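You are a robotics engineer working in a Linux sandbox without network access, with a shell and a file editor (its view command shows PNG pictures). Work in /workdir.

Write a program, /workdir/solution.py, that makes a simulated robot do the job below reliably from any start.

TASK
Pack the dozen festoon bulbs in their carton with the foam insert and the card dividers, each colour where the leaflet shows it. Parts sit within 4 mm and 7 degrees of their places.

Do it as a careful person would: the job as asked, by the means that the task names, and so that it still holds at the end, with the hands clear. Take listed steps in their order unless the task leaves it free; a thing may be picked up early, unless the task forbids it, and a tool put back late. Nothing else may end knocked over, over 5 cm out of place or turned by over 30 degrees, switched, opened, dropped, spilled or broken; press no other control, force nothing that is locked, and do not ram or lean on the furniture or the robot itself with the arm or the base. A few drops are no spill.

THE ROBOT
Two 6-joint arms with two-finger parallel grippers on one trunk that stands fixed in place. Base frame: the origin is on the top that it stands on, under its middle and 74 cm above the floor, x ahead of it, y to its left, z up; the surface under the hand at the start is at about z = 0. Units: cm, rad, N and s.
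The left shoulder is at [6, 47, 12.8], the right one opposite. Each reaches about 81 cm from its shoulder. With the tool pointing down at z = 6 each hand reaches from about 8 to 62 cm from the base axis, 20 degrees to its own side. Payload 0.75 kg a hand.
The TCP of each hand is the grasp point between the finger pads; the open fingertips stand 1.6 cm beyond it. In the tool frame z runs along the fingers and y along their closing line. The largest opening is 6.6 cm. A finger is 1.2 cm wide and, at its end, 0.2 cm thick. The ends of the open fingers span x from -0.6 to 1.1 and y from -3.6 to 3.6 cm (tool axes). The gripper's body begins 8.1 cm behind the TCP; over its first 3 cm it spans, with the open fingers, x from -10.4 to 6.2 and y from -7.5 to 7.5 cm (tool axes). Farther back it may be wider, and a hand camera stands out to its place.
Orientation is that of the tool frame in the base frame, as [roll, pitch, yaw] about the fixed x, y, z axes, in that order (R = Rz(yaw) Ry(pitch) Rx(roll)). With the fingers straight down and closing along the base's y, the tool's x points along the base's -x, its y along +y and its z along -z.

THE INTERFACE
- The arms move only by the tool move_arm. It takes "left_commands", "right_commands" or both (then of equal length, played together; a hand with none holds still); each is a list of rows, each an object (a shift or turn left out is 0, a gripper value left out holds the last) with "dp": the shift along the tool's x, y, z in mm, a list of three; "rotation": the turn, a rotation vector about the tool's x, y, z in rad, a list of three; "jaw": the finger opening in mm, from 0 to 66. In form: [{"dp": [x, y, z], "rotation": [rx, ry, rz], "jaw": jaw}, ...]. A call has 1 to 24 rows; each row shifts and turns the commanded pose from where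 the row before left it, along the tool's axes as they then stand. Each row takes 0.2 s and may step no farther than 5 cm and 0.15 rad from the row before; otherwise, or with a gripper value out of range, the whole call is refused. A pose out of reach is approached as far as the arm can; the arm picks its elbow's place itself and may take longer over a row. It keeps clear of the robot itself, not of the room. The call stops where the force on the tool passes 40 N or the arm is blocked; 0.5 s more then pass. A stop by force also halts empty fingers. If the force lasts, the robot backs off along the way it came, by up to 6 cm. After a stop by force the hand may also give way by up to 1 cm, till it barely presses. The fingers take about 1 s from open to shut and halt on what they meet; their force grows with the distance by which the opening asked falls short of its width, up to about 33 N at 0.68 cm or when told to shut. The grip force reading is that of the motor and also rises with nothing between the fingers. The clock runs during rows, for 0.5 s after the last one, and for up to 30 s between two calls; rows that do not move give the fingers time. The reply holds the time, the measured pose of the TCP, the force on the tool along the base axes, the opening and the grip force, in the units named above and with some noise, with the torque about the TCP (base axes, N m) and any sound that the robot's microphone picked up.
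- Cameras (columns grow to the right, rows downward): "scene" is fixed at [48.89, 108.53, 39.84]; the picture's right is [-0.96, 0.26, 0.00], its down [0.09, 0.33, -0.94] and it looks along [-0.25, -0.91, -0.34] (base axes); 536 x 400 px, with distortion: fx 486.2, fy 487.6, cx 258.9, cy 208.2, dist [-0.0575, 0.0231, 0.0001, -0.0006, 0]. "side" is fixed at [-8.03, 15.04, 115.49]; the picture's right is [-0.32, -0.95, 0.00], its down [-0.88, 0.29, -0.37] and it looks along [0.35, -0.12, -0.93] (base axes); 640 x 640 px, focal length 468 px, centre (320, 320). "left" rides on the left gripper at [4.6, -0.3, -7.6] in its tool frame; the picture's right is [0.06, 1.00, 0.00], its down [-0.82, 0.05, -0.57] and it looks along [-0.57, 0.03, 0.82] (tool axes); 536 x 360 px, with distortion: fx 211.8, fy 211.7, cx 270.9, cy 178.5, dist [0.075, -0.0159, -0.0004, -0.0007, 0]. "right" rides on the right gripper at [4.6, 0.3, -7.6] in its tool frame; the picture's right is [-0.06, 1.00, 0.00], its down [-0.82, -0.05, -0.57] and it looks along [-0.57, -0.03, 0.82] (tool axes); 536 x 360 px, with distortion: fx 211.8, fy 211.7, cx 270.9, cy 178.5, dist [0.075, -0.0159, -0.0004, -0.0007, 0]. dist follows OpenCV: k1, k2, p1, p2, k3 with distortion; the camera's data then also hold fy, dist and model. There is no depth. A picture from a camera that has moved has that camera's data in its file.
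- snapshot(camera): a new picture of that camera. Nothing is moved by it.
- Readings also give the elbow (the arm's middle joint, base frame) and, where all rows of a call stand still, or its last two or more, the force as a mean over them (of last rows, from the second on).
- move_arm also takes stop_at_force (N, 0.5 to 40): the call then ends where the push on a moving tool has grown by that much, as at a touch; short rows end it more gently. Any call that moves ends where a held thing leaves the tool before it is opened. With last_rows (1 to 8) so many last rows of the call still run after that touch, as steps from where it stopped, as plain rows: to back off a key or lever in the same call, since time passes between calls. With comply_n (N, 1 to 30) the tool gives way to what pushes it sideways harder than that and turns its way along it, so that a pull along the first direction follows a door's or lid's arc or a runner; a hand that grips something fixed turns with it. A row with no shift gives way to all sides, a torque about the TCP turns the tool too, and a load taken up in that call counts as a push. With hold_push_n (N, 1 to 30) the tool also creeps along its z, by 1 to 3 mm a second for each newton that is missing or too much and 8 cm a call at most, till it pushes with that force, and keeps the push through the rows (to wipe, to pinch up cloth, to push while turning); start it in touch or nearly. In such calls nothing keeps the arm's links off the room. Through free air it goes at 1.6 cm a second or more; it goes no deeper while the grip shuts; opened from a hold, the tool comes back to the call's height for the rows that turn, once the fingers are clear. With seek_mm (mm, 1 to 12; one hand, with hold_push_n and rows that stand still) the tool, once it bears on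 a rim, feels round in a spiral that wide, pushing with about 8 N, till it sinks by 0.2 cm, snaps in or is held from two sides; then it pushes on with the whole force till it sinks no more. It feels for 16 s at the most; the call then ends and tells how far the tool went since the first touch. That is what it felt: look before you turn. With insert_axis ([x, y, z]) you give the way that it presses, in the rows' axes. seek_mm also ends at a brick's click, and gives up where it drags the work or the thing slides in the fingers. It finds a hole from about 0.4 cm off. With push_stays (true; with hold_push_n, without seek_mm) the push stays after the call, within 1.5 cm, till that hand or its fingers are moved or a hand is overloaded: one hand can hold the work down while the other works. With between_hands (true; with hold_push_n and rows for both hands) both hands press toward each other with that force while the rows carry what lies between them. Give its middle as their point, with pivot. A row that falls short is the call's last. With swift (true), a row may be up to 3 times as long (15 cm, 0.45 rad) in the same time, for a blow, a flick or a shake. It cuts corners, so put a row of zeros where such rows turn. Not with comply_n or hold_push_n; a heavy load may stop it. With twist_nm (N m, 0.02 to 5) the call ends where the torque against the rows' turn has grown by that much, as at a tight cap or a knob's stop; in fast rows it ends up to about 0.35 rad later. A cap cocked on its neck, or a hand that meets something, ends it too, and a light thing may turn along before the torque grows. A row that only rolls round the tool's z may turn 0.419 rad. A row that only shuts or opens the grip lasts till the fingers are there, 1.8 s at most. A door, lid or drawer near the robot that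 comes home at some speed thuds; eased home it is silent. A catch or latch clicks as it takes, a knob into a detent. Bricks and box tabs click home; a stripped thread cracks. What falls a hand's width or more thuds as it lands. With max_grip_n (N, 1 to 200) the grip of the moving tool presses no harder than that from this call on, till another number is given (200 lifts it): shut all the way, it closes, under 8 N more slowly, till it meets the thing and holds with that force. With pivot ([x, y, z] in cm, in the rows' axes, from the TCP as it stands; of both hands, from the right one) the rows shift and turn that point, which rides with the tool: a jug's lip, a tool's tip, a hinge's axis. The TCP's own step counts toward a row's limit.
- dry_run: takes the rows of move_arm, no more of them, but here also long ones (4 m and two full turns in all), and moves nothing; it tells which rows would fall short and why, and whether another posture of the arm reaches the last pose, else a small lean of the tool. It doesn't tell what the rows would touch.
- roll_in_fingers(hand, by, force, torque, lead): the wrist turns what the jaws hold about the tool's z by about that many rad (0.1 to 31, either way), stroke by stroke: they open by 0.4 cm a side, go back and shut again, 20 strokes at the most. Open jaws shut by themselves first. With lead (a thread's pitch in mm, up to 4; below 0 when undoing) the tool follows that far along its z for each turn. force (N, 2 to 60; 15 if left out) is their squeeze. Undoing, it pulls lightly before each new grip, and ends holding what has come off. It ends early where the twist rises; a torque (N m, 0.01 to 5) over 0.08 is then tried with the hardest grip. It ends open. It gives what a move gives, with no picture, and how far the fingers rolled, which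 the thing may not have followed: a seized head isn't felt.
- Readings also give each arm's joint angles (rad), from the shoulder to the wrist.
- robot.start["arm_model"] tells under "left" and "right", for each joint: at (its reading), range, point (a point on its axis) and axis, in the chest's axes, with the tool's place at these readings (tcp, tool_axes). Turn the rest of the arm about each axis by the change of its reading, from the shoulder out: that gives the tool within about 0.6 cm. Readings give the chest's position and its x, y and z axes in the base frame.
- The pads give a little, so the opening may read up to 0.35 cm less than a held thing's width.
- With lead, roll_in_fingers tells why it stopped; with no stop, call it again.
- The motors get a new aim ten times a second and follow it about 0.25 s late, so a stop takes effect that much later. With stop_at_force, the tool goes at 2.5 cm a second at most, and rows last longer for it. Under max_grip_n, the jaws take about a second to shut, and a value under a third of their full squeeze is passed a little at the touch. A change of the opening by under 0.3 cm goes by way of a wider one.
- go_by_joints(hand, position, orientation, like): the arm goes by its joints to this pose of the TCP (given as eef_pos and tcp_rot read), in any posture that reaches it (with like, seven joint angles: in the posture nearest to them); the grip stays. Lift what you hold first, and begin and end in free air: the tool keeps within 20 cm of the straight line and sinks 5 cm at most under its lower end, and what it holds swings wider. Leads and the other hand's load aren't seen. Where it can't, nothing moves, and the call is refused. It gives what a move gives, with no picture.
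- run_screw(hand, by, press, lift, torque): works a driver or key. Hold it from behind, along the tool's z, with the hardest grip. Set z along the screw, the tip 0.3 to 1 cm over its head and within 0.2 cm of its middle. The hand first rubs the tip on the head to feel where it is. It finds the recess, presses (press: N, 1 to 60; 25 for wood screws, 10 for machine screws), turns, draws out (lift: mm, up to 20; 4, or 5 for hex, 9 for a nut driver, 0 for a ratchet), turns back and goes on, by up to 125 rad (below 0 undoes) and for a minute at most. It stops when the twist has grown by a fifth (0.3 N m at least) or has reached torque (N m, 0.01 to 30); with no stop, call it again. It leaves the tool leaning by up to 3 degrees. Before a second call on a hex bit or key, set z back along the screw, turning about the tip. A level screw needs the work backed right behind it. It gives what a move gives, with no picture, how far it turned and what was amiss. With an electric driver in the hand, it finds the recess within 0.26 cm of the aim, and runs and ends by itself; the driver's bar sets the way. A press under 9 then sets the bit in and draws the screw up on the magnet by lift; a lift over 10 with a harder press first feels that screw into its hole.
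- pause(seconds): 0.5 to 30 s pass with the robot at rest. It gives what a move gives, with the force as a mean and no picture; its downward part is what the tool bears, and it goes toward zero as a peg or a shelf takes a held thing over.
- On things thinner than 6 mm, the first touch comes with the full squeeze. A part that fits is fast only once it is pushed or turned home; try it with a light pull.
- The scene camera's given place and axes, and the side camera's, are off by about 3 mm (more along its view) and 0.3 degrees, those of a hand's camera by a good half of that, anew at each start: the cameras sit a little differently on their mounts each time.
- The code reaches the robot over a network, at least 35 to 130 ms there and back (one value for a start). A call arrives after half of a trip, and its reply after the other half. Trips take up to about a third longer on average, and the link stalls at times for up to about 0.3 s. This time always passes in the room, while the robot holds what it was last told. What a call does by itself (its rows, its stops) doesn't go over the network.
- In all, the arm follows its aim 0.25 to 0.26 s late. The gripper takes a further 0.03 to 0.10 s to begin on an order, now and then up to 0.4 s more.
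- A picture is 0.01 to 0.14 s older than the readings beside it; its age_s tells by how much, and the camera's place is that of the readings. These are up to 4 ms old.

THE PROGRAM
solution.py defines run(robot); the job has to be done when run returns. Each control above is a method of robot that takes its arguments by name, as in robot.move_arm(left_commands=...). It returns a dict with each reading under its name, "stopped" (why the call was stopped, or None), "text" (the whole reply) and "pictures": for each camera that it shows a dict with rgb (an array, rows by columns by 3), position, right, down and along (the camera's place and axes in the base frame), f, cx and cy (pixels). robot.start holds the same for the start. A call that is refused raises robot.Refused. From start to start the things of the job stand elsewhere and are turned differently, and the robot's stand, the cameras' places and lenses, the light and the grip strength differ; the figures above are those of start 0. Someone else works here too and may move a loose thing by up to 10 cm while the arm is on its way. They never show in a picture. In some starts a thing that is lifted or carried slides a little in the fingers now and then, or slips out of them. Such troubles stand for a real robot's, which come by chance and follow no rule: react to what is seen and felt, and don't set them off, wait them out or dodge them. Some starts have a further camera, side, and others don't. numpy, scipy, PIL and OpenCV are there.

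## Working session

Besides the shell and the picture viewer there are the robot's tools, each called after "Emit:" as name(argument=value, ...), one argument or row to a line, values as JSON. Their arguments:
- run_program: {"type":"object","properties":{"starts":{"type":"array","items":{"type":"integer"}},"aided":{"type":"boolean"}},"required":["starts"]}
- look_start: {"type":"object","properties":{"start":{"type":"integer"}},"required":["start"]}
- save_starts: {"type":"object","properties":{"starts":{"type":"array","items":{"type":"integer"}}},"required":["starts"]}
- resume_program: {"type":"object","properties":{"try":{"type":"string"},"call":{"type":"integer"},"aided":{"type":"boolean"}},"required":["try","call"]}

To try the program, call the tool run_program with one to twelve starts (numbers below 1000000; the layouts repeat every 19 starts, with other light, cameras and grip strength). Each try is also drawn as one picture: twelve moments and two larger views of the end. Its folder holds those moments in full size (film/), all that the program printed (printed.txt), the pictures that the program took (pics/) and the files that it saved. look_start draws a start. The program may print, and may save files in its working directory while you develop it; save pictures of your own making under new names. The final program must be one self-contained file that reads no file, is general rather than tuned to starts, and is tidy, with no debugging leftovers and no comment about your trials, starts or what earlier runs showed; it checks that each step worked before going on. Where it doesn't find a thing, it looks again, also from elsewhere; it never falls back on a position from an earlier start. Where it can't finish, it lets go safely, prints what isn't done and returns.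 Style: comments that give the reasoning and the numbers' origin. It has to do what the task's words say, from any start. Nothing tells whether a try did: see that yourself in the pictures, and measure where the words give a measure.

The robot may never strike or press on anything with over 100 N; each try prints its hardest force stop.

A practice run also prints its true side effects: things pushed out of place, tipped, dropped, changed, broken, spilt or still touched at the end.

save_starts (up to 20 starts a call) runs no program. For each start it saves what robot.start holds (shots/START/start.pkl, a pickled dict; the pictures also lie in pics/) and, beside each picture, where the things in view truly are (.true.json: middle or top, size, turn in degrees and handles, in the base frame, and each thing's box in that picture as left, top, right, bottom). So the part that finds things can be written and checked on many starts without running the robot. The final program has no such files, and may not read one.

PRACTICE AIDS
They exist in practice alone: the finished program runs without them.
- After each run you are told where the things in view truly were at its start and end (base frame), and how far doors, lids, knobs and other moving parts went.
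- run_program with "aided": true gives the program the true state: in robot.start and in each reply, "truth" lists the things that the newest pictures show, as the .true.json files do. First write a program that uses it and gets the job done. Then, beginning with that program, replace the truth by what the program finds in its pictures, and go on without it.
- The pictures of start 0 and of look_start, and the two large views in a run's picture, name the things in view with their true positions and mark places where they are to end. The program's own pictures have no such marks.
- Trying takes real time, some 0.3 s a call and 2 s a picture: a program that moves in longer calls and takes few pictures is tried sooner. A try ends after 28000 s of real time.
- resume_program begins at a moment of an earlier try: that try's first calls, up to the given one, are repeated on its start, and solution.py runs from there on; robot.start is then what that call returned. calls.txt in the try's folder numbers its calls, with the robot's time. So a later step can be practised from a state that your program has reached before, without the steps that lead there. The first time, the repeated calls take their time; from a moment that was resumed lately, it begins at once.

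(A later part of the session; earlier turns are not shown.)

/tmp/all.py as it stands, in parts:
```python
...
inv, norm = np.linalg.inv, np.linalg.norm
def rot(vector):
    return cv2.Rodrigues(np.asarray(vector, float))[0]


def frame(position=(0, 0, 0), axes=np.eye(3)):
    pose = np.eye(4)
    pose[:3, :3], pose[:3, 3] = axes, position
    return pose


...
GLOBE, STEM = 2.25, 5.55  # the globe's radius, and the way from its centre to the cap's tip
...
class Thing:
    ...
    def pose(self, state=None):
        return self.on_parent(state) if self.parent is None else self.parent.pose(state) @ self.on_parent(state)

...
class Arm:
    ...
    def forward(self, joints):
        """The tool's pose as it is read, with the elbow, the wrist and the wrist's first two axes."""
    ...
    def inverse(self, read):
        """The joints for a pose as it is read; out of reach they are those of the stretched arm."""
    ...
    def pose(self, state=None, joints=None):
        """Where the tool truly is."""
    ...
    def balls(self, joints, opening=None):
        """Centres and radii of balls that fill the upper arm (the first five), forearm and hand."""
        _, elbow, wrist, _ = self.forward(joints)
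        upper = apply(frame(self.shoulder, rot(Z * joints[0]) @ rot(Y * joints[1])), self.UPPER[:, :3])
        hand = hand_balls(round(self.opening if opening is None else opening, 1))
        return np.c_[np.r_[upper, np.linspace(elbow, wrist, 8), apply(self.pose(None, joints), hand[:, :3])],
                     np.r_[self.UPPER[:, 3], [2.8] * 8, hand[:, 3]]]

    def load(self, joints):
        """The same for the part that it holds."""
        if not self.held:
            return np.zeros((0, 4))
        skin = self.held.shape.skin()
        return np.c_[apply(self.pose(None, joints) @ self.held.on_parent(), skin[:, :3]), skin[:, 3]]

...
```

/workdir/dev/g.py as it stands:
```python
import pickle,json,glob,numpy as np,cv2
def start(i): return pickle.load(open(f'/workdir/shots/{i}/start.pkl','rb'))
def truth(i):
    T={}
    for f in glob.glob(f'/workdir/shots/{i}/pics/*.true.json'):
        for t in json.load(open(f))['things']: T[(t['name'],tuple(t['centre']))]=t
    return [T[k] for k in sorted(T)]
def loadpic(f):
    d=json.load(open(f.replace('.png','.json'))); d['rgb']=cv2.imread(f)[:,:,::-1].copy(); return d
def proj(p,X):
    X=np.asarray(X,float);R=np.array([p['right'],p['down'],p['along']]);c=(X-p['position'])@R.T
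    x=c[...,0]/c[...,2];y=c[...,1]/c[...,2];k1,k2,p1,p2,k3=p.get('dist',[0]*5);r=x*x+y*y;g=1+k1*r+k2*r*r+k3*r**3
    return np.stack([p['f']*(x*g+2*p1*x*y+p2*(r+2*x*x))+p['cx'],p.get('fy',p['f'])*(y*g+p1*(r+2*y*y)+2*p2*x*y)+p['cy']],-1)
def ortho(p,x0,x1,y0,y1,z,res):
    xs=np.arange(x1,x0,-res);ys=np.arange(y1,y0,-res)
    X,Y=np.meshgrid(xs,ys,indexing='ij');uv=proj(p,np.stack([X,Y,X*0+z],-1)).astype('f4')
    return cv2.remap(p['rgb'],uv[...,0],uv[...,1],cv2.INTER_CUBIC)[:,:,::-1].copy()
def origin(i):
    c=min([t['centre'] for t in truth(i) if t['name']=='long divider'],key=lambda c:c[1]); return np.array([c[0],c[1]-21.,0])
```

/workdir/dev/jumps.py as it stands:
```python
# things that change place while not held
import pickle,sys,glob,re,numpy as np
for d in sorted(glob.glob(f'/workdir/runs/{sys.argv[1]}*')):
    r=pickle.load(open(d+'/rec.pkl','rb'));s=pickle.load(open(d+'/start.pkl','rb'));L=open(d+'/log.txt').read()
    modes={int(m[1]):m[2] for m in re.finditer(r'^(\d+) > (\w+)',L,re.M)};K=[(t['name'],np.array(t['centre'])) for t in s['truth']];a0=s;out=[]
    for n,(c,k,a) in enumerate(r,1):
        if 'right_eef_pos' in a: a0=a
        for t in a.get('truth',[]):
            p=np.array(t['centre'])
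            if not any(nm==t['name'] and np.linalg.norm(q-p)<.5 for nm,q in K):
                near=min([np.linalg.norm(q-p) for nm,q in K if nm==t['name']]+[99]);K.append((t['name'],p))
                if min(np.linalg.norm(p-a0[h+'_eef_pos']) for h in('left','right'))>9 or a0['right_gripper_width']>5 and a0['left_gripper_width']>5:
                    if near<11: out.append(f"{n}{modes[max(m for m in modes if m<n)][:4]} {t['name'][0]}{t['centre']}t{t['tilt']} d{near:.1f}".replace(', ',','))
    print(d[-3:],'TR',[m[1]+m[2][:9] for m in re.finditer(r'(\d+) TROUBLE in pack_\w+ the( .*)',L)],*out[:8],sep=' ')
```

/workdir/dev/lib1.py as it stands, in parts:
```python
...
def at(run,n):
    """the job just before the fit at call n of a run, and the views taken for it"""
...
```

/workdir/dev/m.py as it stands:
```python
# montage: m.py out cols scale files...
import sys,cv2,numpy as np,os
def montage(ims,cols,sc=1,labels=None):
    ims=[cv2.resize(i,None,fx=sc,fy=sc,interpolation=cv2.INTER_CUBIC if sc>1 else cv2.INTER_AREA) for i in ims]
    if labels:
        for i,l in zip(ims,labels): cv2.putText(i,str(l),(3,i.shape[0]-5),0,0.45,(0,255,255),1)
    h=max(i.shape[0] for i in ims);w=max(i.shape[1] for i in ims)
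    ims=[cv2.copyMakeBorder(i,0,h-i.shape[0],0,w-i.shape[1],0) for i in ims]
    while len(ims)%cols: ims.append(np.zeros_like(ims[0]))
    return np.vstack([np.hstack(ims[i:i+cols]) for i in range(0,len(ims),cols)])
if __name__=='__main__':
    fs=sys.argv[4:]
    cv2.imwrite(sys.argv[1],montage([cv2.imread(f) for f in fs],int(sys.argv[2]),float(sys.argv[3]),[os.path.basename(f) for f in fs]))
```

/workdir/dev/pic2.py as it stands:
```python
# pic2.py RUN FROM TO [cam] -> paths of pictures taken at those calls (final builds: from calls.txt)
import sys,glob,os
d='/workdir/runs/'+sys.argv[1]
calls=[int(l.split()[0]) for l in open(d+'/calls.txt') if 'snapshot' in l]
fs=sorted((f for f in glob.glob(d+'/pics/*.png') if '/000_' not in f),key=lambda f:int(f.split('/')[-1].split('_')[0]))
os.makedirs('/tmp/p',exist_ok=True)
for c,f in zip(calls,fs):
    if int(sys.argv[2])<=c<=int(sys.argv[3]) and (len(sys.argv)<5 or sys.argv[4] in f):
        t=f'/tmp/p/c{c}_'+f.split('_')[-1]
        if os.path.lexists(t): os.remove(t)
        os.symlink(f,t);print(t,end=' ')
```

Emit:
run_program(
  starts=[103,129,117,122],
  aided=true,
)

```text
start 103: the program ran to its end; ended at 543 s after 323 calls; force stops 0; side effects: none; picture: runs/025_start103/film.png
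truly, at the start (base frame, cm): foam insert middle [35.9, 42.3, 1.3], turned 46.0 degrees; long divider middle [36.0, 14.6, 3.5], turned 0.0 degrees; long divider middle [36.0, 11.0, 3.5], turned 0.0 degrees; short divider middle [36.0, 25.4, 3.0], turned 0.0 degrees; short divider middle [36.0, 21.8, 3.0], turned 0.0 degrees; short divider middle [36.0, 18.2, 3.0], turned 0.0 degrees; red festoon bulb middle [57.2, -31.8, 3.9], turned -86.0 degrees; yellow festoon bulb middle [45.5, -52.0, 3.9], turned -172.0 degrees; green festoon bulb middle [56.1, -40.0, 3.9], turned -146.0 degrees; blue festoon bulb middle [38.8, -51.8, 3.9], turned -89.0 degrees; green festoon bulb middle [21.6, -52.4, 3.9], turned 82.0 degrees; blue festoon bulb middle [33.2, -24.4, 3.9], turned 129.0 degrees; red festoon bulb middle [15.9, -18.0, 3.9], turned 17.0 degrees; yellow festoon bulb middle [34.1, -37.0, 4.3], turned 59.0 degrees; yellow festoon bulb middle [18.2, 5.1, 3.9], turned 60.0 degrees; red festoon bulb middle [25.1, -23.5, 3.9], turned -100.0 degrees
truly, at the end (base frame, cm): foam insert middle [35.9, -7.1, 1.7], turned -90.0 degrees; long divider middle [32.9, -7.0, 4.6], turned -90.0 degrees; long divider middle [39.0, -7.0, 4.6], turned -90.0 degrees; short divider middle [35.9, -0.9, 5.1], turned 0.0 degrees; short divider middle [35.9, -7.0, 5.1], turned 180.0 degrees; short divider middle [35.9, -13.2, 5.1], turned 180.0 degrees; red festoon bulb middle [57.2, -31.8, 3.9], turned -86.0 degrees; yellow festoon bulb middle [45.5, -52.0, 3.9], turned -172.0 degrees; green festoon bulb middle [56.1, -40.0, 3.9], turned -146.0 degrees; blue festoon bulb middle [38.8, -51.8, 3.9], turned -89.0 degrees; green festoon bulb middle [21.6, -52.4, 3.9], turned 82.0 degrees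; blue festoon bulb middle [33.2, -24.4, 3.9], turned 129.0 degrees; red festoon bulb middle [15.9, -18.0, 3.9], turned 17.0 degrees; yellow festoon bulb middle [34.1, -37.0, 4.3], turned 59.0 degrees; yellow festoon bulb middle [22.3, 14.5, 1.9], turned 34.0 degrees; red festoon bulb middle [25.1, -23.5, 3.9], turned -100.0 degrees
The carton is packed.
calls 323 real 789 s

start 129: the program ran to its end; ended at 552 s after 328 calls; force stops 0; side effects: none; picture: runs/025_start129/film.png
truly, at the start (base frame, cm): foam insert middle [31.8, 40.2, 1.3], turned 10.0 degrees; long divider middle [36.0, 14.6, 3.5], turned 0.0 degrees; long divider middle [36.0, 11.0, 3.5], turned 0.0 degrees; short divider middle [36.0, 25.4, 3.0], turned 0.0 degrees; short divider middle [36.0, 21.8, 3.0], turned 0.0 degrees; short divider middle [36.0, 18.2, 3.0], turned 0.0 degrees; red festoon bulb middle [12.8, -38.5, 4.3], turned -87.0 degrees; yellow festoon bulb middle [15.8, -50.6, 4.3], turned 115.0 degrees; green festoon bulb middle [43.8, -52.7, 3.9], turned 19.0 degrees; blue festoon bulb middle [47.7, -44.2, 4.3], turned -129.0 degrees; green festoon bulb middle [25.0, -52.5, 3.9], turned 180.0 degrees; blue festoon bulb middle [51.4, -54.3, 3.9], turned -37.0 degrees; red festoon bulb middle [16.1, -18.7, 3.9], turned 169.0 degrees; yellow festoon bulb middle [65.9, -37.4, 3.9], turned -175.0 degrees; yellow festoon bulb middle [49.9, -21.5, 3.9], turned -118.0 degrees; red festoon bulb middle [16.9, -8.4, 3.9], turned -55.0 degrees
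truly, at the end (base frame, cm): foam insert middle [35.9, -7.1, 1.7], turned -90.0 degrees; long divider middle [33.0, -7.1, 4.6], turned -90.0 degrees; long divider middle [39.1, -7.1, 4.6], turned -90.0 degrees; short divider middle [36.1, -1.0, 5.1], turned 0.0 degrees; short divider middle [36.0, -7.1, 5.1], turned -180.0 degrees; short divider middle [36.0, -13.2, 5.1], turned -180.0 degrees; red festoon bulb middle [14.7, -36.0, 1.9], turned -44.0 degrees; yellow festoon bulb middle [19.4, -50.9, 1.9], turned 85.0 degrees; green festoon bulb middle [43.8, -52.7, 3.9], turned 19.0 degrees; blue festoon bulb middle [47.7, -44.2, 4.3], turned -129.0 degrees; green festoon bulb middle [29.6, -53.8, 1.9], turned -126.0 degrees; blue festoon bulb middle [51.4, -54.3, 3.9], turned -37.0 degrees; red festoon bulb middle [16.1, -18.7, 3.9], turned 169.0 degrees; yellow festoon bulb middle [65.9, -37.4, 3.9], turned -175.0 degrees; yellow festoon bulb middle [49.9, -21.5, 3.9], turned -118.0 degrees; red festoon bulb middle [16.9, -8.4, 3.9], turned -55.0 degrees
The carton is packed.
calls 328 real 825 s

start 117: the program ran to its end; ended at 459 s after 306 calls; force stops 0; side effects: none; picture: runs/025_start117/film.png
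truly, at the start (base frame, cm): foam insert middle [37.1, 46.6, 1.3], turned -174.0 degrees; long divider middle [36.0, 19.6, 3.5], turned 0.0 degrees; long divider middle [36.0, 16.0, 3.5], turned 0.0 degrees; short divider middle [36.0, 30.4, 3.0], turned 0.0 degrees; short divider middle [36.0, 26.8, 3.0], turned 0.0 degrees; short divider middle [36.0, 23.2, 3.0], turned 0.0 degrees; red festoon bulb middle [29.0, -45.9, 3.9], turned -60.0 degrees; yellow festoon bulb middle [58.9, -34.7, 3.9], turned -159.0 degrees; green festoon bulb middle [18.6, -39.0, 3.9], turned -175.0 degrees; blue festoon bulb middle [61.0, -46.7, 3.9], turned 162.0 degrees; green festoon bulb middle [18.3, 2.3, 3.9], turned 58.0 degrees; blue festoon bulb middle [47.7, -32.0, 4.3], turned -35.0 degrees; red festoon bulb middle [44.2, -50.7, 3.9], turned 73.0 degrees; yellow festoon bulb middle [10.6, -21.4, 3.9], turned -110.0 degrees; yellow festoon bulb middle [34.1, -24.8, 4.3], turned 106.0 degrees; red festoon bulb middle [27.3, -24.8, 4.3], turned 153.0 degrees
truly, at the end (base frame, cm): foam insert middle [35.9, -2.0, 1.7], turned 90.0 degrees; long divider middle [32.8, -1.8, 4.6], turned -90.0 degrees; long divider middle [38.9, -1.8, 4.6], turned -90.0 degrees; short divider middle [35.9, 4.3, 5.1], turned 0.0 degrees; short divider middle [35.9, -1.8, 5.1], turned 0.0 degrees; short divider middle [35.9, -8.0, 5.1], turned 180.0 degrees; red festoon bulb middle [29.0, -45.9, 3.9], turned -60.0 degrees; yellow festoon bulb middle [58.9, -34.7, 3.9], turned -159.0 degrees; green festoon bulb middle [18.6, -39.0, 3.9], turned -175.0 degrees; blue festoon bulb middle [61.0, -46.7, 3.9], turned 162.0 degrees; green festoon bulb middle [18.3, 2.3, 3.9], turned 58.0 degrees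; blue festoon bulb middle [47.7, -32.0, 4.3], turned -35.0 degrees; red festoon bulb middle [44.2, -50.7, 3.9], turned 73.0 degrees; yellow festoon bulb middle [10.6, -21.4, 3.9], turned -110.0 degrees; yellow festoon bulb middle [34.1, -24.8, 4.3], turned 106.0 degrees; red festoon bulb middle [27.3, -24.8, 4.3], turned 153.0 degrees
The carton is packed.
calls 306 real 696 s

start 122: the program ran to its end; ended at 534 s after 325 calls; force stops 0; side effects: none; picture: runs/025_start122/film.png
truly, at the start (base frame, cm): foam insert middle [35.9, 42.3, 1.3], turned 46.0 degrees; long divider middle [36.0, 14.6, 3.5], turned 0.0 degrees; long divider middle [36.0, 11.0, 3.5], turned 0.0 degrees; short divider middle [36.0, 25.4, 3.0], turned 0.0 degrees; short divider middle [36.0, 21.8, 3.0], turned 0.0 degrees; short divider middle [36.0, 18.2, 3.0], turned 0.0 degrees; red festoon bulb middle [57.2, -31.8, 3.9], turned -86.0 degrees; yellow festoon bulb middle [45.5, -52.0, 3.9], turned -172.0 degrees; green festoon bulb middle [56.1, -40.0, 3.9], turned -146.0 degrees; blue festoon bulb middle [38.8, -51.8, 3.9], turned -89.0 degrees; green festoon bulb middle [21.6, -52.4, 3.9], turned 82.0 degrees; blue festoon bulb middle [33.2, -24.4, 3.9], turned 129.0 degrees; red festoon bulb middle [15.9, -18.0, 3.9], turned 17.0 degrees; yellow festoon bulb middle [34.1, -37.0, 4.3], turned 59.0 degrees; yellow festoon bulb middle [18.2, 5.1, 3.9], turned 60.0 degrees; red festoon bulb middle [25.1, -23.5, 3.9], turned -100.0 degrees
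truly, at the end (base frame, cm): foam insert middle [36.2, -7.0, 1.7], turned -90.0 degrees; long divider middle [33.2, -7.1, 4.6], turned -90.0 degrees; long divider middle [39.3, -7.1, 4.6], turned -90.0 degrees; short divider middle [36.2, -1.0, 5.1], turned 0.0 degrees; short divider middle [36.2, -7.1, 5.1], turned -180.0 degrees; short divider middle [36.2, -13.2, 5.1], turned -180.0 degrees; red festoon bulb middle [57.2, -31.8, 3.9], turned -86.0 degrees; yellow festoon bulb middle [45.5, -52.0, 3.9], turned -172.0 degrees; green festoon bulb middle [56.1, -40.0, 3.9], turned -146.0 degrees; blue festoon bulb middle [38.8, -51.8, 3.9], turned -89.0 degrees; green festoon bulb middle [21.6, -52.4, 3.9], turned 82.0 degrees; blue festoon bulb middle [33.2, -24.4, 3.9], turned 129.0 degrees; red festoon bulb middle [15.9, -18.0, 3.9], turned 17.0 degrees; yellow festoon bulb middle [34.1, -37.0, 4.3], turned 59.0 degrees; yellow festoon bulb middle [18.2, 5.1, 3.9], turned 60.0 degrees; red festoon bulb middle [25.1, -23.5, 3.9], turned -100.0 degrees
The carton is packed.
calls 325 real 755 s
```

```bash
cd /workdir; python3 dev/jumps.py 025_start103 | cut -c1-400; grep -c . runs/025_start103/log.txt; grep -h -E "TROUBLE|SLID|!!|BLOCKED" runs/025_*/log.txt | cut -c1-160 | head -30; awk '/> take_card 2/,/> take_card 3/' runs/025_start103/log.txt | cut -c1-175 | head -75
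```

```text
103 TR [] 146trav y[22.3,14.5,1.9]t79 d10.4
551
270 SLID short divider 0.74 0.19 0.01 -0.29 / -0.6 0.2 0.5 proud 0.19
84 SLID long divider 0.69 0.01 -0.01 0.21 / 1.6 1.7 -0.6 proud 8.86
145 > take_card 2 t=368
145 > choose left short divider 1.6 t=368
145 > choose right short divider 1.6 t=368
145 > choose left short divider 1.6 t=368
145 > watch left 0.8 t=368
145 > take left short divider 1.6 2.0 t=368
145 > travel left t=368
147 mv left 25 dq [-2.98 6.64 -3.1 7.76 0.03 -1.92] dp [0.02 -0.17 -0.06] F [1.1 -7.3 0.1] w 6.59
148 mv left 8 dq [0.53 0.4 0.54 0.56 1.9 4.21] dp [0.04 0.05 0. ] F [-0.7 -5.9 -2.3] w 6.59
149 FIT le ca97 lo94 sh82 sh69 sh64 | left -15.73 24.95 10.81 / 178.8 57.7 179.2 d[0.05 -0.03 0.09] 0.7
150 mv left 8 dq [-0.49 2.35 -0.01 -2.79 0.59 0.56] dp [-0.03 0.05 -0.09] F [-0.1 -0.5 3.4] w 6.59
150 steer 1 miss [-0.02 0.05 -0.09] max 0.10 F [-0.1 -0.5 3.4]
151 jaw [(1.55, 0.1)]
152 FIT le sh94 sh89 sh79 | left -9.72 25.09 6.78 / 179.4 57.2 179.7 d[-0.05 -0.05 -0.05] 0.1
153 mv left 2 dq [2.63 1.25 7.96 9.02 -4.52 -10.72] dp [0.04 0.18 -0.17] F [-1.3 4.5 2.5] w 1.55
154 mv left 1 dq [-1.33 -0.33 1.38 -3.74 1.5 -0.72] dp [-0.06 0.08 -0.03] F [-0.3 2.8 2.1] w 1.55
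155 mv left 1 dq [0.24 -0.77 1.32 -3.2 -2.5 0.07] dp [-0.04 0.05 -0.06] F [0.5 -1.3 -1.4] w 1.55
155 steer 3 miss [-0.06 0.06 -0.04] max 0.09 F [0.5 -1.3 -1.4]
156 FIT le sh86 sh98 sh96 | left -7.33 25.05 5.23 / 178.9 57.4 179.5 d[0.01 0.05 -0.07] 0.1
156 steer 0 miss [-0.07 0.05 0.04] max 0.10 F [0.5 -1.3 -1.4]
157 jaw [(0.22, 17.6)]
158 FIT le sh85 sh98 sh100 | short -0.08 25.17 0.85 / 0.6 0.1 0.5 d[0.01 0.02 -0. ] 0.5
158 > rise left t=390
159 mv left 7 dq [-1.42 -1.82 -0.7 2.51 2.43 1.99] dp [-0. -0.05 0.13] F [-0.4 0.4 -5.1] w 0.22
160 mv left 6 dq [-1.5 -2.77 -0.43 0.75 0.49 2.13] dp [-0.03 -0.03 0.12] F [0.7 -0.1 -4. ] w 0.22
160 > hand_over 2 t=394
160 > travel left t=394
161 mv left 12 dq [1.99 6.4 -9.76 -0.56 2.3 3.92] dp [0.09 -0.14 0.1 ] F [0.6 -0.8 -2.7] w 0.22
163 mv left 27 dq [3.15 2.29 2.65 -11.44 -1.51 3.58] dp [-0.02 -0.07 -0.09] F [-3.8 5.3 -2.7] w 0.22
164 mv left 11 dq [1.35 -1.1 2.86 -7.94 -4.27 2.45] dp [0.1 0.05 0.02] F [0.9 0. 2.3] w 0.22
166 FIT le+ri ca59 tr34 lo58 lo71 sh64 sh75 sh44 fo87 | short -3.22 2.00 11.41 / 0.1 0.5 -90.8 d[-0.06 0.04 -0.18] 0.4
166 FIT le+ri ca59 tr34 lo59 lo70 sh68 sh75 sh44 fo87 | short -3.23 1.91 11.35 / 0.0 -0.3 -91.0 d[-0.06 -0.04 -0.24] 0.7
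166 TRACK short divider 0.68 0.10 -0.01 0.08 / 0.2 0.1 0.2 proud -0.12
166 > take right short divider 2.2 2.0 t=432
166 > travel right t=432
167 mv right 15 dq [-0.02 -3.83 1.64 0.88 -3.81 3.27] dp [-0. -0. 0.14] F [-5.6 -4.5 -3.1] w 6.59
168 FIT ri ca57 lo60 lo90 sh85 sh56 sh52 fo94 | short -3.22 2.10 11.17 / -0.0 0.6 -90.5 d[-0.01 0. 0.01] 0.2
169 mv right 8 dq [2.02 -0.9 0.49 1.25 -0.52 2.9 ] dp [-0.1 0.06 0.04] F [0.1 0.1 2.9] w 6.59
169 steer 1 miss [-0.1 0.06 0.04] max 0.13 F [0.1 0.1 2.9]
170 jaw [(2.18, 0.0)]
171 FIT ri ca74 lo78 lo100 sh71 sh38 sh25 fo97 | short -3.18 2.13 11.04 / -0.4 0.7 -90.3 d[0.02 0. 0. ] 0.3
172 mv right 2 dq [0.63 -1.95 -0.23 6.97 -7.87 -4.8 ] dp [0.03 0.17 0.2 ] F [-3.1 -5.6 -0.3] w 2.18
173 mv right 1 dq [0.25 -1.84 1.73 -7.06 -1.28 5.78] dp [0.05 -0.09 -0.01] F [-1. -0.9 -0.6] w 2.18
174 mv right 1 dq [-0.35 0.49 0.38 0.37 2.67 -2.03] dp [-0.04 -0.04 -0.05] F [2. 0.5 0.1] w 2.18
174 steer 3 miss [-0.06 -0.07 0.07] max 0.12 F [2. 0.5 0.1]
175 FIT ri ca76 lo84 lo100 sh80 sh88 sh41 fo96 | short -3.19 2.16 10.99 / -0.6 0.8 -90.2 d[0. -0. -0.] 0.1
175 steer 0 miss [-0.05 -0.07 0.02] max 0.09 F [2. 0.5 0.1]
176 jaw [(0.22, 17.0)]
177 jaw [(2.22, 0.1)]
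178 mv left 8 dq [-2.62 -6.02 -2.77 13.33 -4.96 -16.03] dp [0.01 0.02 0.23] F [5.1 -5.5 -1.8] w 2.22
179 FIT ri ca66 lo68 lo100 sh91 fo96 | short -3.12 2.21 11.05 / -0.5 0.7 -90.4 d[0.02 -0.01 0.05] 0.2
179 > rise right t=466
179 > watch right 1.3 t=466
179 > travel left t=466
180 mv left 5 dq [-3.53 -0.83 -1.8 -0.84 -0.43 3.05] dp [-0.09 -0.12 0.12] F [4.5 -3.3 0.2] w 2.22
180 > travel right t=469
181 mv right 12 dq [2.11 -1.71 2.52 -4.78 2.89 -1.92] dp [-0.08 -0.09 -0.03] F [2. 1.8 -3.5] w 0.22
182 mv right 11 dq [-0.38 -1.68 0.33 -2.9 -2.49 -4.09] dp [0.05 0.01 0.1 ] F [4.1 6.2 -0.1] w 0.22
184 FIT ri+le ca78 tr29 lo71 lo67 sh81 fo89 | short -0.17 -6.11 10.48 / -0.6 -0.1 -166.0 d[-0.05 0.06 0.01] 0.6
184 TRACK short divider 0.81 0.05 -0.00 -0.00 / -0.4 0.0 0.3 proud 7.60
184 > hold right 6.299999999999999 0.2 t=479
185 mv right 1 dq [0.67 2.08 2.2 -4.96 0.48 5.22] dp [0. -0.06 -0.14] F [1. 0.5 2.4] w 0.22
185 steer 1 miss [0.01 -0.08 -0.14] max 0.17 F [1. 0.5 2.4]
185 > sink right t=481
186 mv right 1 dq [0.67 0.95 -0.07 -4.44 0.68 5.45] dp [0.03 -0.01 -0.01] F [-0.7 0.2 2.1] w 0.22
187 mv right 1 dq [0.19 1.48 -1.47 -2.07 3.28 -0.47] dp [0.03 -0.03 -0.02] F [0.1 0.8 3.9] w 0.22
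188 mv right 1 dq [0.88 -1.87 1.66 3.13 -0.66 -3.79] dp [-0.09 0.01 0.01] F [0.1 0.3 3.1] w 0.22
188 > hold right 5.050000000000001 0.2 t=484
189 mv right 4 dq [1.96 -1.04 1.12 -0.68 0.32 -2.89] dp [-0.07 0.02 0.01] F [-3. -5.9 -1. ] w 0.22
189 steer 1 miss [-0.07 0.01 0.02] max 0.09 F [-3. -5.9 -1. ]
191 FIT ri+le ca85 tr67 lo62 lo63 sh64 fo87 | short -0.03 -6.13 7.94 / -0.4 -0.1 179.8 d[-0.05 0.04 0.01] 0.3
191 FIT ri+le ca85 tr67 lo62 lo67 sh67 fo87 | short -0.22 -6.12 7.92 / -0.5 -0.1 179.8 d[-0.23 0.05 -0.01] 0.4
191 TRACK short divider 0.67 0.06 0.00 -0.02 / -0.3 0.1 0.1 proud 5.05
191 > hold right 4.75 0.1 t=489
192 mv right 1 dq [0.1 -0.38 2.47 3.95 -0.03 -2.39] dp [-0.09 -0.04 -0.1 ] F [-0.2 -1.5 1.7] w 0.22
```

```bash
cd /workdir/dev; cat > t46.py <<'E'
from lib1 import *
run='025_start103';d='/workdir/runs/'+run;r=pickle.load(open(d+'/rec.pkl','rb'))
J,V=at(run,145);L=J.left;print([(b.name,b.pose()[:3,3]) for b in J.bulbs])
for n in range(138,150):
    c,k,a=r[n-1];y=[t['centre'] for t in a.get('truth',[]) if t['name'][0]=='y' and t['centre'][1]>0]
    print(n,c,list(k)[0],y,a.get('left_eef_pos'),a.get('clock'))
T=L.forward(L.joints)[0]
for n in (146,147):
    o=[]
    for row in r[n-1][1]['left_commands']:
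        T=T@frame(np.array(row['dp'])/10,rot(row.get('rotation',[0,0,0])));B=L.balls(L.inverse(T))
        o.append((round(float((norm(B[:,:3]-[18.2,5.1,STEM],axis=1)-B[:,3]).min()-GLOBE),1),round(float((B[:,2]-B[:,3]).min()),1)))
    print(n,o)
E
OMP_NUM_THREADS=1 python3 t46.py
```

```text
[('red bulb', array([ 57.055, -31.605,   5.65 ])), ('green bulb', array([ 67.342, -35.23 ,   5.65 ])), ('green bulb', array([ 56.039, -39.482,   5.65 ]))]
138 snapshot camera [[18.2, 5.1, 3.9]] None None
139 snapshot camera [[18.2, 5.1, 3.9]] None None
140 move_arm left_commands [[18.2, 5.1, 3.9]] [32.42, -5.09, 7.27] 230.7
141 move_arm left_commands [[18.2, 5.1, 3.9]] [32.37, -5.07, 11.38] 233.0
142 move_arm left_commands [[18.2, 5.1, 3.9]] [32.3, -4.93, 16.16] 234.7
143 move_arm left_commands [[18.2, 5.1, 3.9]] [32.33, -4.94, 16.55] 236.5
144 snapshot camera [[18.2, 5.1, 3.9]] None None
145 snapshot camera [[18.2, 5.1, 3.9]] None None
146 move_arm left_commands [[22.3, 14.5, 1.9]] [20.47, 12.23, 14.92] 245.2
147 move_arm left_commands [[22.3, 14.5, 1.9]] [20.39, 12.69, 15.05] 246.3
148 move_arm left_commands [[22.3, 14.5, 1.9]] [18.99, 17.39, 10.39] 248.7
149 snapshot camera [[22.3, 14.5, 1.9]] None None
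146 [(13.8, 14.1), (13.5, 14.0), (13.1, 13.9), (12.6, 13.7), (12.0, 13.5), (11.2, 13.2), (10.4, 12.9), (9.4, 12.6), (8.4, 12.3), (7.3, 11.9), (6.3, 11.6), (5.4, 11.3), (4.6, 11.1), (4.1, 10.9), (3.8, 10.9), (3.9, 10.8), (4.1, 10.9), (4.4, 11.0), (4.8, 11.1), (5.1, 11.2), (5.4, 11.3), (5.7, 11.5), (5.9, 11.6), (6.1, 11.7)]
147 [(6.3, 11.7), (6.3, 11.7)]
```

```bash
cd /workdir; grep -h "SEAT .* bulb" runs/023_*/log.txt runs/020_*/log.txt| python3 -c "
import sys,numpy as np
a=np.array([[float(x) for x in l.split()[4:7]] for l in sys.stdin]);r=np.hypot(a[:,0],a[:,1]);print(len(a),a.mean(0),a.std(0),np.sort(r)[-15:].round(2),np.percentile(r,[50,90,95]))"
F=$(python3 dev/pic2.py 024_start111 780 797); echo $F; ls runs/024_start111/film | tail -4; python3 dev/m.py /tmp/a.png 2 1.5 $F
```

```text
274 [ 0.02489051 -0.01963504  0.04226277] [0.09368465 0.08424771 0.06012751] [0.21 0.21 0.22 0.23 0.23 0.23 0.24 0.24 0.25 0.25 0.29 0.3  0.3  0.51
 0.53] [0.10816654 0.17245269 0.20758422]
/tmp/p/c780_right.png /tmp/p/c781_left.png /tmp/p/c783_right.png /tmp/p/c784_left.png /tmp/p/c788_right.png /tmp/p/c789_left.png /tmp/p/c794_left.png /tmp/p/c795_right.png
08_830s.png
09_976s.png
10_1211s.png
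11_1345s.png
```

View /tmp/a.png

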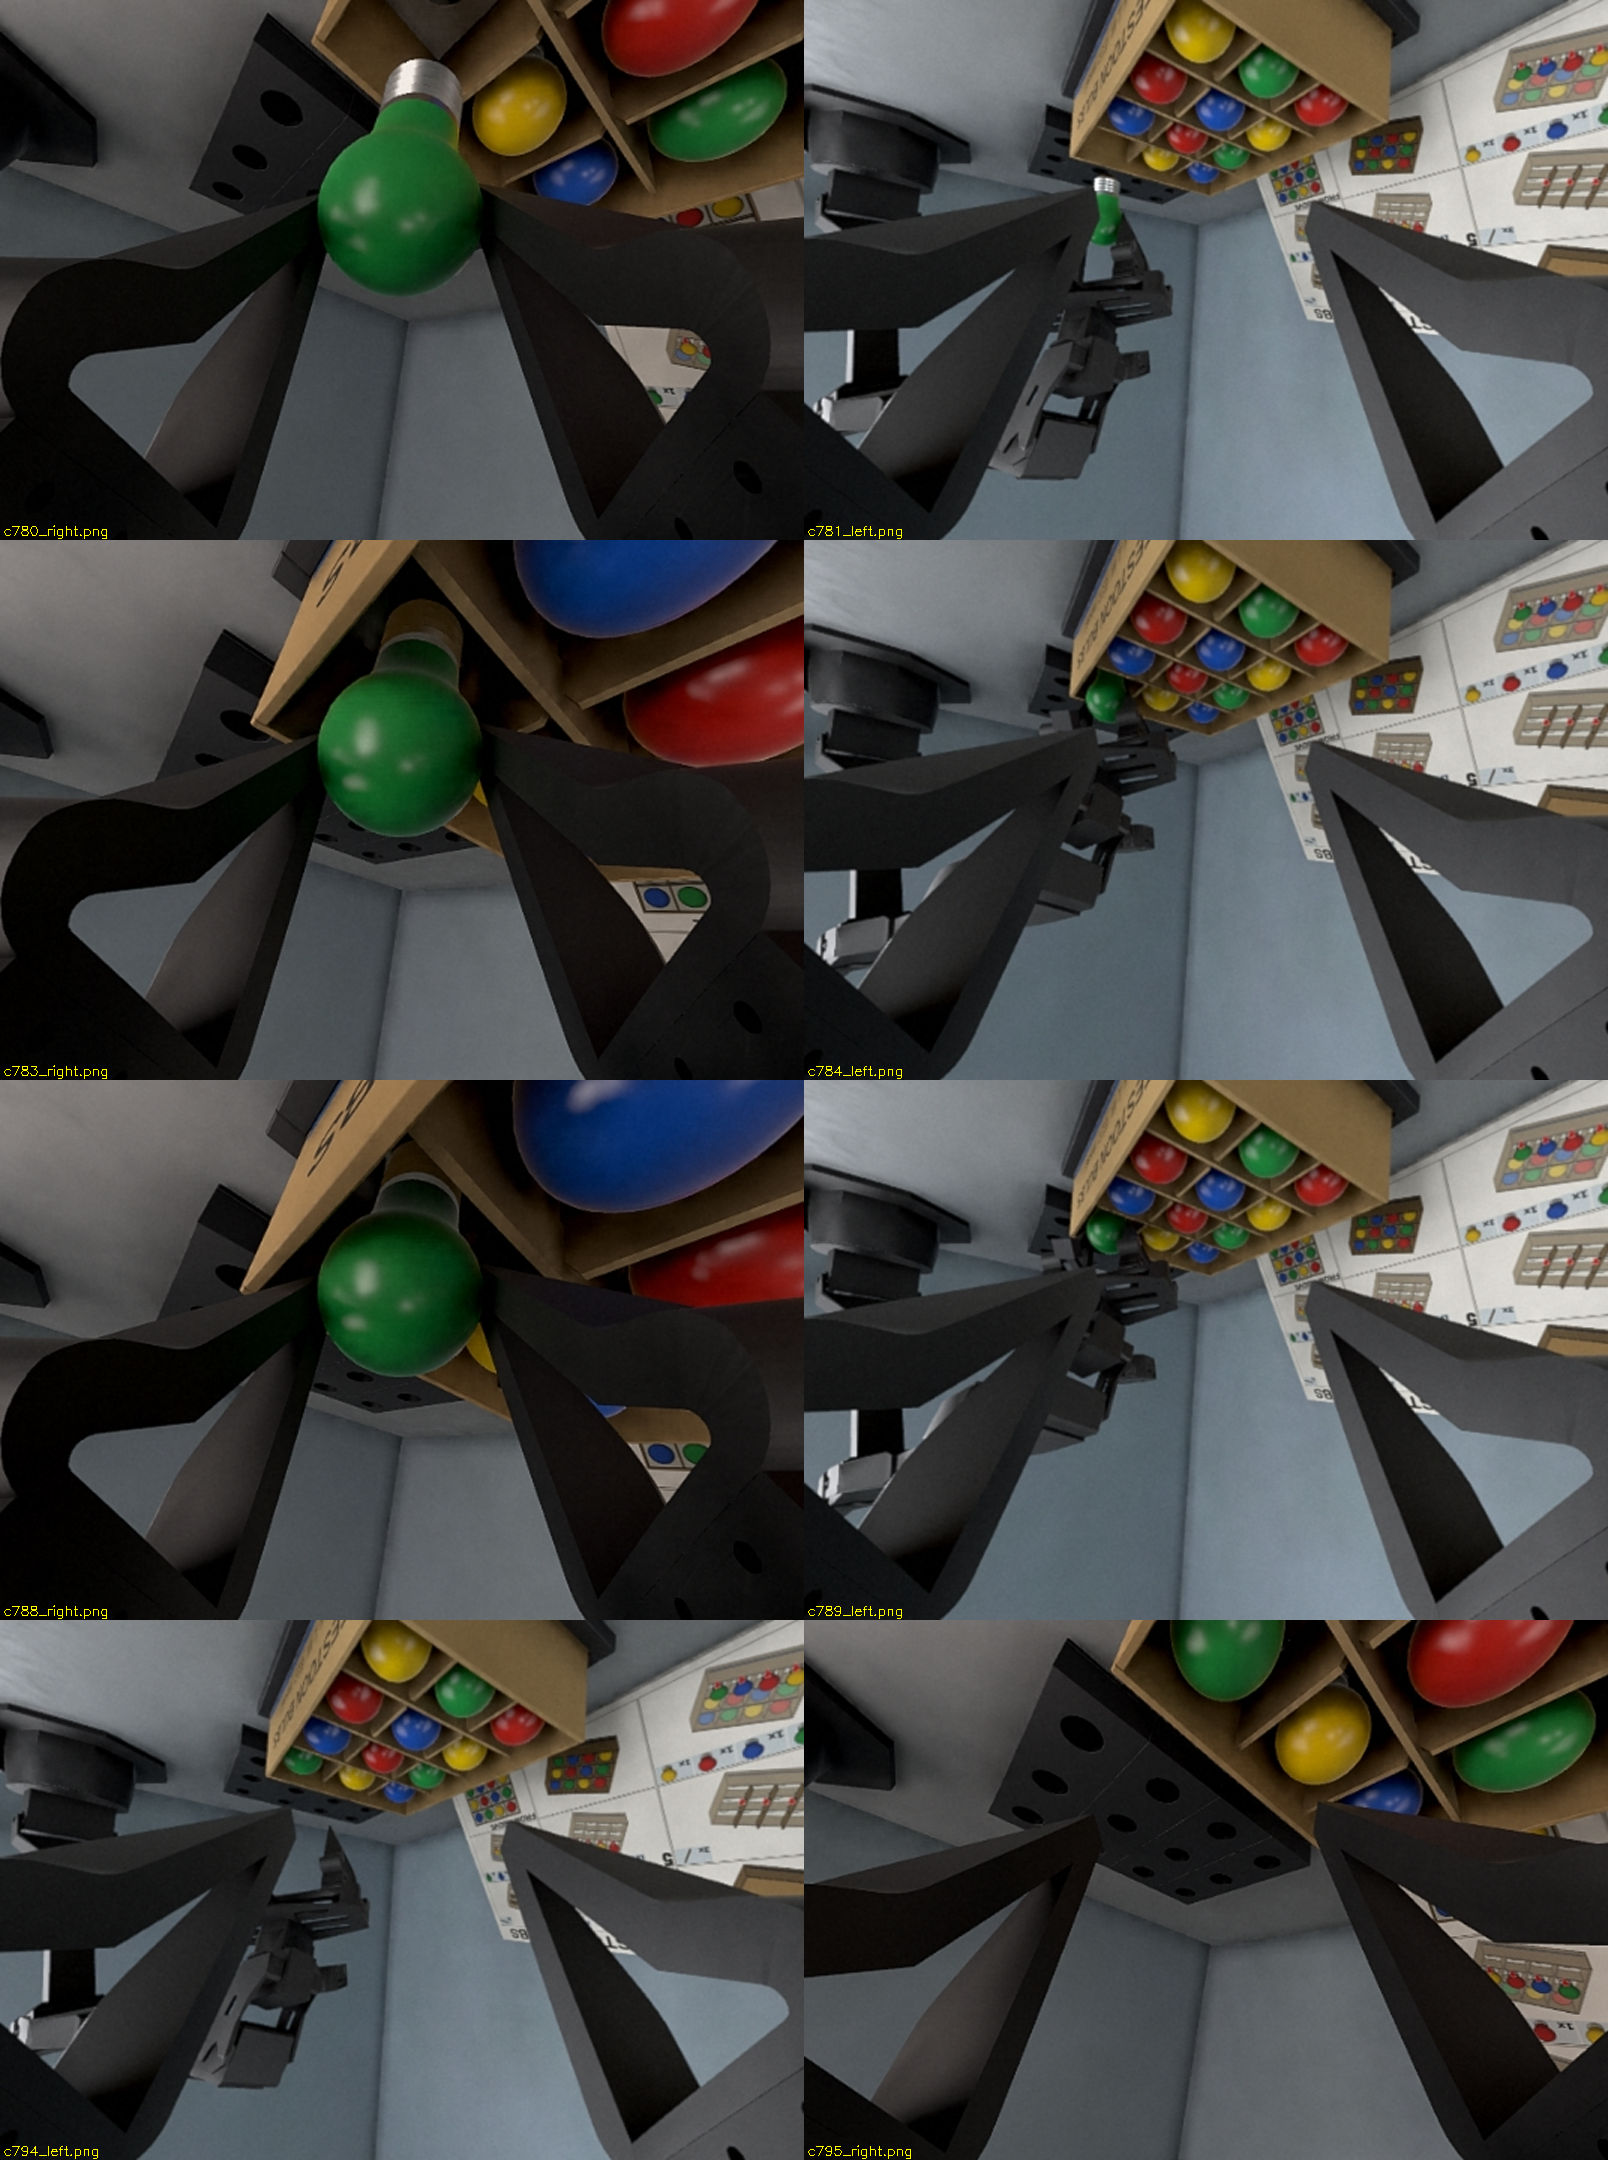

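```bash
cd /workdir; grep "SEAT .* bulb" runs/023_*/log.txt runs/020_*/log.txt runs/019_*/log.txt runs/014_*/log.txt runs/022_*/log.txt | awk '{r=sqrt($5*$5+$6*$6); if(r>0.28) print $1,$3,$5,$6,$7,r}'; cat dev/end.py; for r in 014 019 020; do python3 dev/end.py $r | cut -c1-220; done
```

```text
runs/023_start79/log.txt:747 green 0.19 -0.23 -0.14 0.298329
runs/023_start80/log.txt:737 green 0.25 0.15 -0.11 0.291548
runs/023_start91/log.txt:810 blue -0.45 -0.24 -0.02 0.51
runs/023_start93/log.txt:371 red 0.28 -0.11 0.06 0.300832
runs/023_start93/log.txt:729 red -0.53 0.03 0.11 0.530848
runs/019_start28/log.txt:477 blue 0.33 -0.07 -0.20 0.337343
runs/019_start34/log.txt:458 yellow -0.31 0.53 0.09 0.614003
runs/019_start34/log.txt:554 blue 0.36 0.20 -0.04 0.411825
runs/019_start35/log.txt:523 green 0.00 0.32 -0.42 0.32
runs/019_start40/log.txt:434 blue 0.56 0.34 -0.00 0.655134
runs/019_start43/log.txt:741 red -0.03 0.35 0.05 0.351283
runs/014_start32/log.txt:485 blue 0.35 0.11 -0.09 0.366879
import pickle,re,sys,glob,numpy as np
for d in sorted(glob.glob(f'/workdir/runs/{sys.argv[1]}*')):
    try: r=pickle.load(open(d+'/rec.pkl','rb'))
    except: continue
    S={};F=None;C={}
    for n,(k,a,x) in enumerate(r):
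        if k!='snapshot': continue
        for t in x.get('truth',[]):
            if 'foam' in t['name']: F=t
        for t in x.get('truth',[]):
            if F is None: break
            o=np.array(t['centre'])-F['centre']
            if 'bulb' in t['name'] and abs(o[0])<9 and abs(o[1])<12 and t['centre'][2]<4.8:
                c=(round(o[0]/6.1),round(o[1]/6.1+.5)-.5);S[c]=(t['name'][0],t['tilt'],np.round(10*(o[:2]-np.array(c)*6.1)).astype(int).tolist())
            if 'divider' in t['name'] and abs(o[0])<9 and abs(o[1])<12 and t['centre'][2]<5.8:
                c=(round(o[0]/3.05),round(o[1]/3.05));C[c]=(t['name'][0],t['tilt'],np.round(10*(o[:2]-np.array(c)*3.05)).astype(int).tolist()+[t['centre'][2]])
    print(d[-11:],*[f'{a}{b}{c}'.replace(' ','') for k,(a,b,c) in [*sorted(C.items()),*sorted(S.items(),reverse=True)]])
014_start20 l0[0,-1,4.6] s2[1,-1,5.1] s2[1,-1,5.1] s2[1,-1,5.1] l0[1,-1,4.6] r0[-1,1] y0[1,0] b0[-1,0] g0[-1,0] r0[0,-1] y0[0,0] y0[0,2] g0[0,-1]
014_start24 l0[0,0,4.6] s2[0,0,5.1] s1[0,0,5.1] s1[0,0,5.1] l0[1,0,4.6] r0[0,2] y0[0,0] b0[0,-1] g0[0,1] b0[0,0] r0[0,0] y0[0,0] y0[-1,1] g0[0,0]
014_start27 l3[0,-1,4.6] s0[0,0,5.1] s0[0,0,5.1] s0[0,0,5.1] l0[1,0,4.6] r10[-2,4] y0[1,0] g0[1,0] g0[0,0] b0[1,0] y0[0,-2] y0[-1,0] b0[-1,0]
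014_start32 l1[0,-1,4.6] s1[1,0,5.1] s0[1,1,5.1] s0[1,1,5.1] l0[1,2,4.6] r0[-1,1] y0[0,1] g0[-1,-1] b0[1,-1] r0[0,-1] y0[-1,-1] y0[-1,0] r0[-1,1] b0[0,-1]
019_start28 l0[-1,0,4.6] s2[-1,0,5.1] s1[0,0,5.1] s0[0,-1,5.1] l0[0,0,4.6] r0[1,1] y0[0,1] g0[0,0]
019_start29 l2[0,0,4.6] s0[0,1,5.1] s0[1,1,5.1] s1[1,1,5.1] l2[1,2,4.6] r0[-1,1] y0[-1,2] g0[-1,0] g0[-1,1] b0[0,1] r0[-2,0] y0[-2,-1] y0[-1,1] r0[-1,2]
019_start30
019_start31 l0[-1,-1,4.6] s1[0,-1,5.1] s0[0,-1,5.1] s0[0,-1,5.1] l0[1,-1,4.6] r0[0,1] y0[0,1] b0[1,0]
019_start33 l0[0,0,4.6] s0[0,0,5.1] s0[0,0,5.1] s0[0,0,5.1] l1[1,0,4.6] r0[2,1] y0[0,0] g0[-1,-1]
019_start34 l0[0,1,4.6] s0[1,1,5.1] s0[1,2,5.1] s0[1,1,5.1] l3[2,2,4.6] r0[-1,1] y0[1,0] g0[0,1] b0[1,-2] r0[0,-1] y0[1,-1]
019_start35 l0[0,1,4.6] s1[1,1,5.1] s1[0,1,5.1] s2[0,1,5.1] l1[1,0,4.6] r0[-1,2] y0[-1,1] g0[1,0] b0[0,0] r0[-1,0] y0[1,0]
019_start36
019_start40 l2[2,0,4.6] s0[1,0,5.1] s0[1,1,5.1] s0[1,1,5.1] l2[2,1,4.6] r0[-1,1] y0[0,0] g0[-1,0] b0[-1,-1] g0[-1,0] b0[-1,0] r0[-1,-1] y0[0,-1] r0[-1,0]
019_start43 l0[-1,0,4.6] s0[0,0,5.1] s0[0,0,5.1] s0[0,0,5.1] l0[0,0,4.6] r0[0,0] y0[0,0] g0[-1,-2] b0[-2,-2] g0[0,1] r0[-1,0] y0[-2,-2] y0[0,1] r9[3,0] b0[-1,0]
019_start46 l0[-1,0,4.6] s0[-1,0,5.1] s0[0,0,5.1] s0[0,0,5.1] l0[0,0,4.6]
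019_start51 l0[0,0,4.6] s0[0,1,5.1] s0[0,0,5.1] s0[0,0,5.1] l0[1,0,4.6] r0[0,1] y0[-1,2] b0[1,1] g0[-1,0] b0[0,1] r0[-1,0] y0[1,-1]
020_start38 l0[0,0,4.6] s0[0,0,5.1] s3[-1,1,5.1] s2[-1,1,5.1] l0[0,0,4.6] r0[-2,0] y0[-1,0] g0[1,0] b0[1,-1] g0[-1,-1] r0[0,-1] y0[0,-2] y0[-2,-1] r0[-1,0] b0[1,-2]
020_start49 l0[0,0,4.6] s0[1,0,5.1] s0[1,0,5.1] s0[1,0,5.1] l0[0,0,4.6] r0[-1,2] y0[-1,1] b0[0,1] g0[0,2] r0[0,0] y0[0,1] y0[0,0] r0[0,0] b0[0,0] g0[1,-1]
020_start50 l0[-1,-2,4.6] s1[0,-1,5.1] s0[0,-1,5.1] s0[0,-1,5.1] l0[0,0,4.6] r0[0,1] y0[1,0] b0[-1,0] g0[-1,0] b0[0,0] r0[-1,0] y0[-1,0] y0[-2,0] r0[0,0] g0[0,-1]
020_start52 l0[0,2,4.6] s2[0,1,5.1] s0[0,1,5.1] s0[0,1,5.1] l0[0,0,4.6] r0[-1,2] y0[-1,0] g0[0,0] b0[-1,0] r0[-1,0] y0[-1,1] y0[0,1] r0[0,0] b0[0,0] g0[0,-1]
020_start53 l1[0,-1,4.6] s0[1,-1,5.1] s0[1,-1,5.1] s0[1,-2,5.1] l0[1,-2,4.6] r0[-1,0] y0[-1,0] b0[-1,-1] g0[1,0] b0[1,1] r0[-1,0] y0[-1,-1] y0[1,-1] r0[1,0] g0[0,0]
020_start54 l0[0,0,4.6] s2[1,0,5.1] s1[1,0,5.1] s2[1,0,5.1] l0[1,0,4.6] r0[-1,0] y0[-1,-1] g0[0,-2] b0[-1,0] r0[-1,0] y0[-1,0] y0[-1,-1] r0[-1,1] b0[0,-2] g0[0,-1]
020_start55 l0[0,0,4.6] s0[0,0,5.1] s1[0,0,5.1] s0[0,0,5.1] l0[0,0,4.6] r0[-1,-1] y0[0,1] g0[0,1] b0[-1,0] b0[-1,0] r0[0,-1] y0[-2,-1] y0[1,-1] g0[0,-1]
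020_start56 l3[0,0,5.3] s0[0,-2,5.1] l0[1,-2,4.6]
020_start59 l0[0,0,4.6] s0[0,-1,5.1] s1[0,-1,5.1] s0[0,-1,5.1] l0[0,-1,4.6] r0[-1,0] y0[-1,1] g0[0,-1] b0[-1,-2] g0[-1,1] b0[-1,1] r0[0,-2] y0[-1,0] y0[1,-1] r0[-1,-1]
020_start62 l0[0,1,4.6] s3[1,0,5.1] s0[0,0,5.1] s0[0,0,5.1] l0[1,0,4.6] r0[0,1] y0[0,0] b0[-1,0] g0[1,0] b0[1,1] r0[-1,1] y0[0,1] y0[0,0] r0[0,0] g1[-1,-1]
020_start65 l0[0,0,4.6] s0[0,-1,5.1] s1[0,-1,5.1] s0[0,0,5.1] l0[0,-1,4.6] r0[-1,-1] y0[1,-1] g0[-1,-1] b0[-1,0] r0[0,-1] y0[-1,0] y0[-1,0] r0[0,-1] b0[1,0] g0[-1,-1]
020_start70 l0[0,0,4.6] s0[0,-1,5.1] s1[0,-1,5.1] s0[0,-1,5.1] l0[1,-1,4.6] r0[1,1] y0[0,0] g0[-1,0] b0[-1,0] r0[0,0] y0[-1,0] y0[0,1] r0[-1,0] b0[0,-1] g0[0,-1]
```

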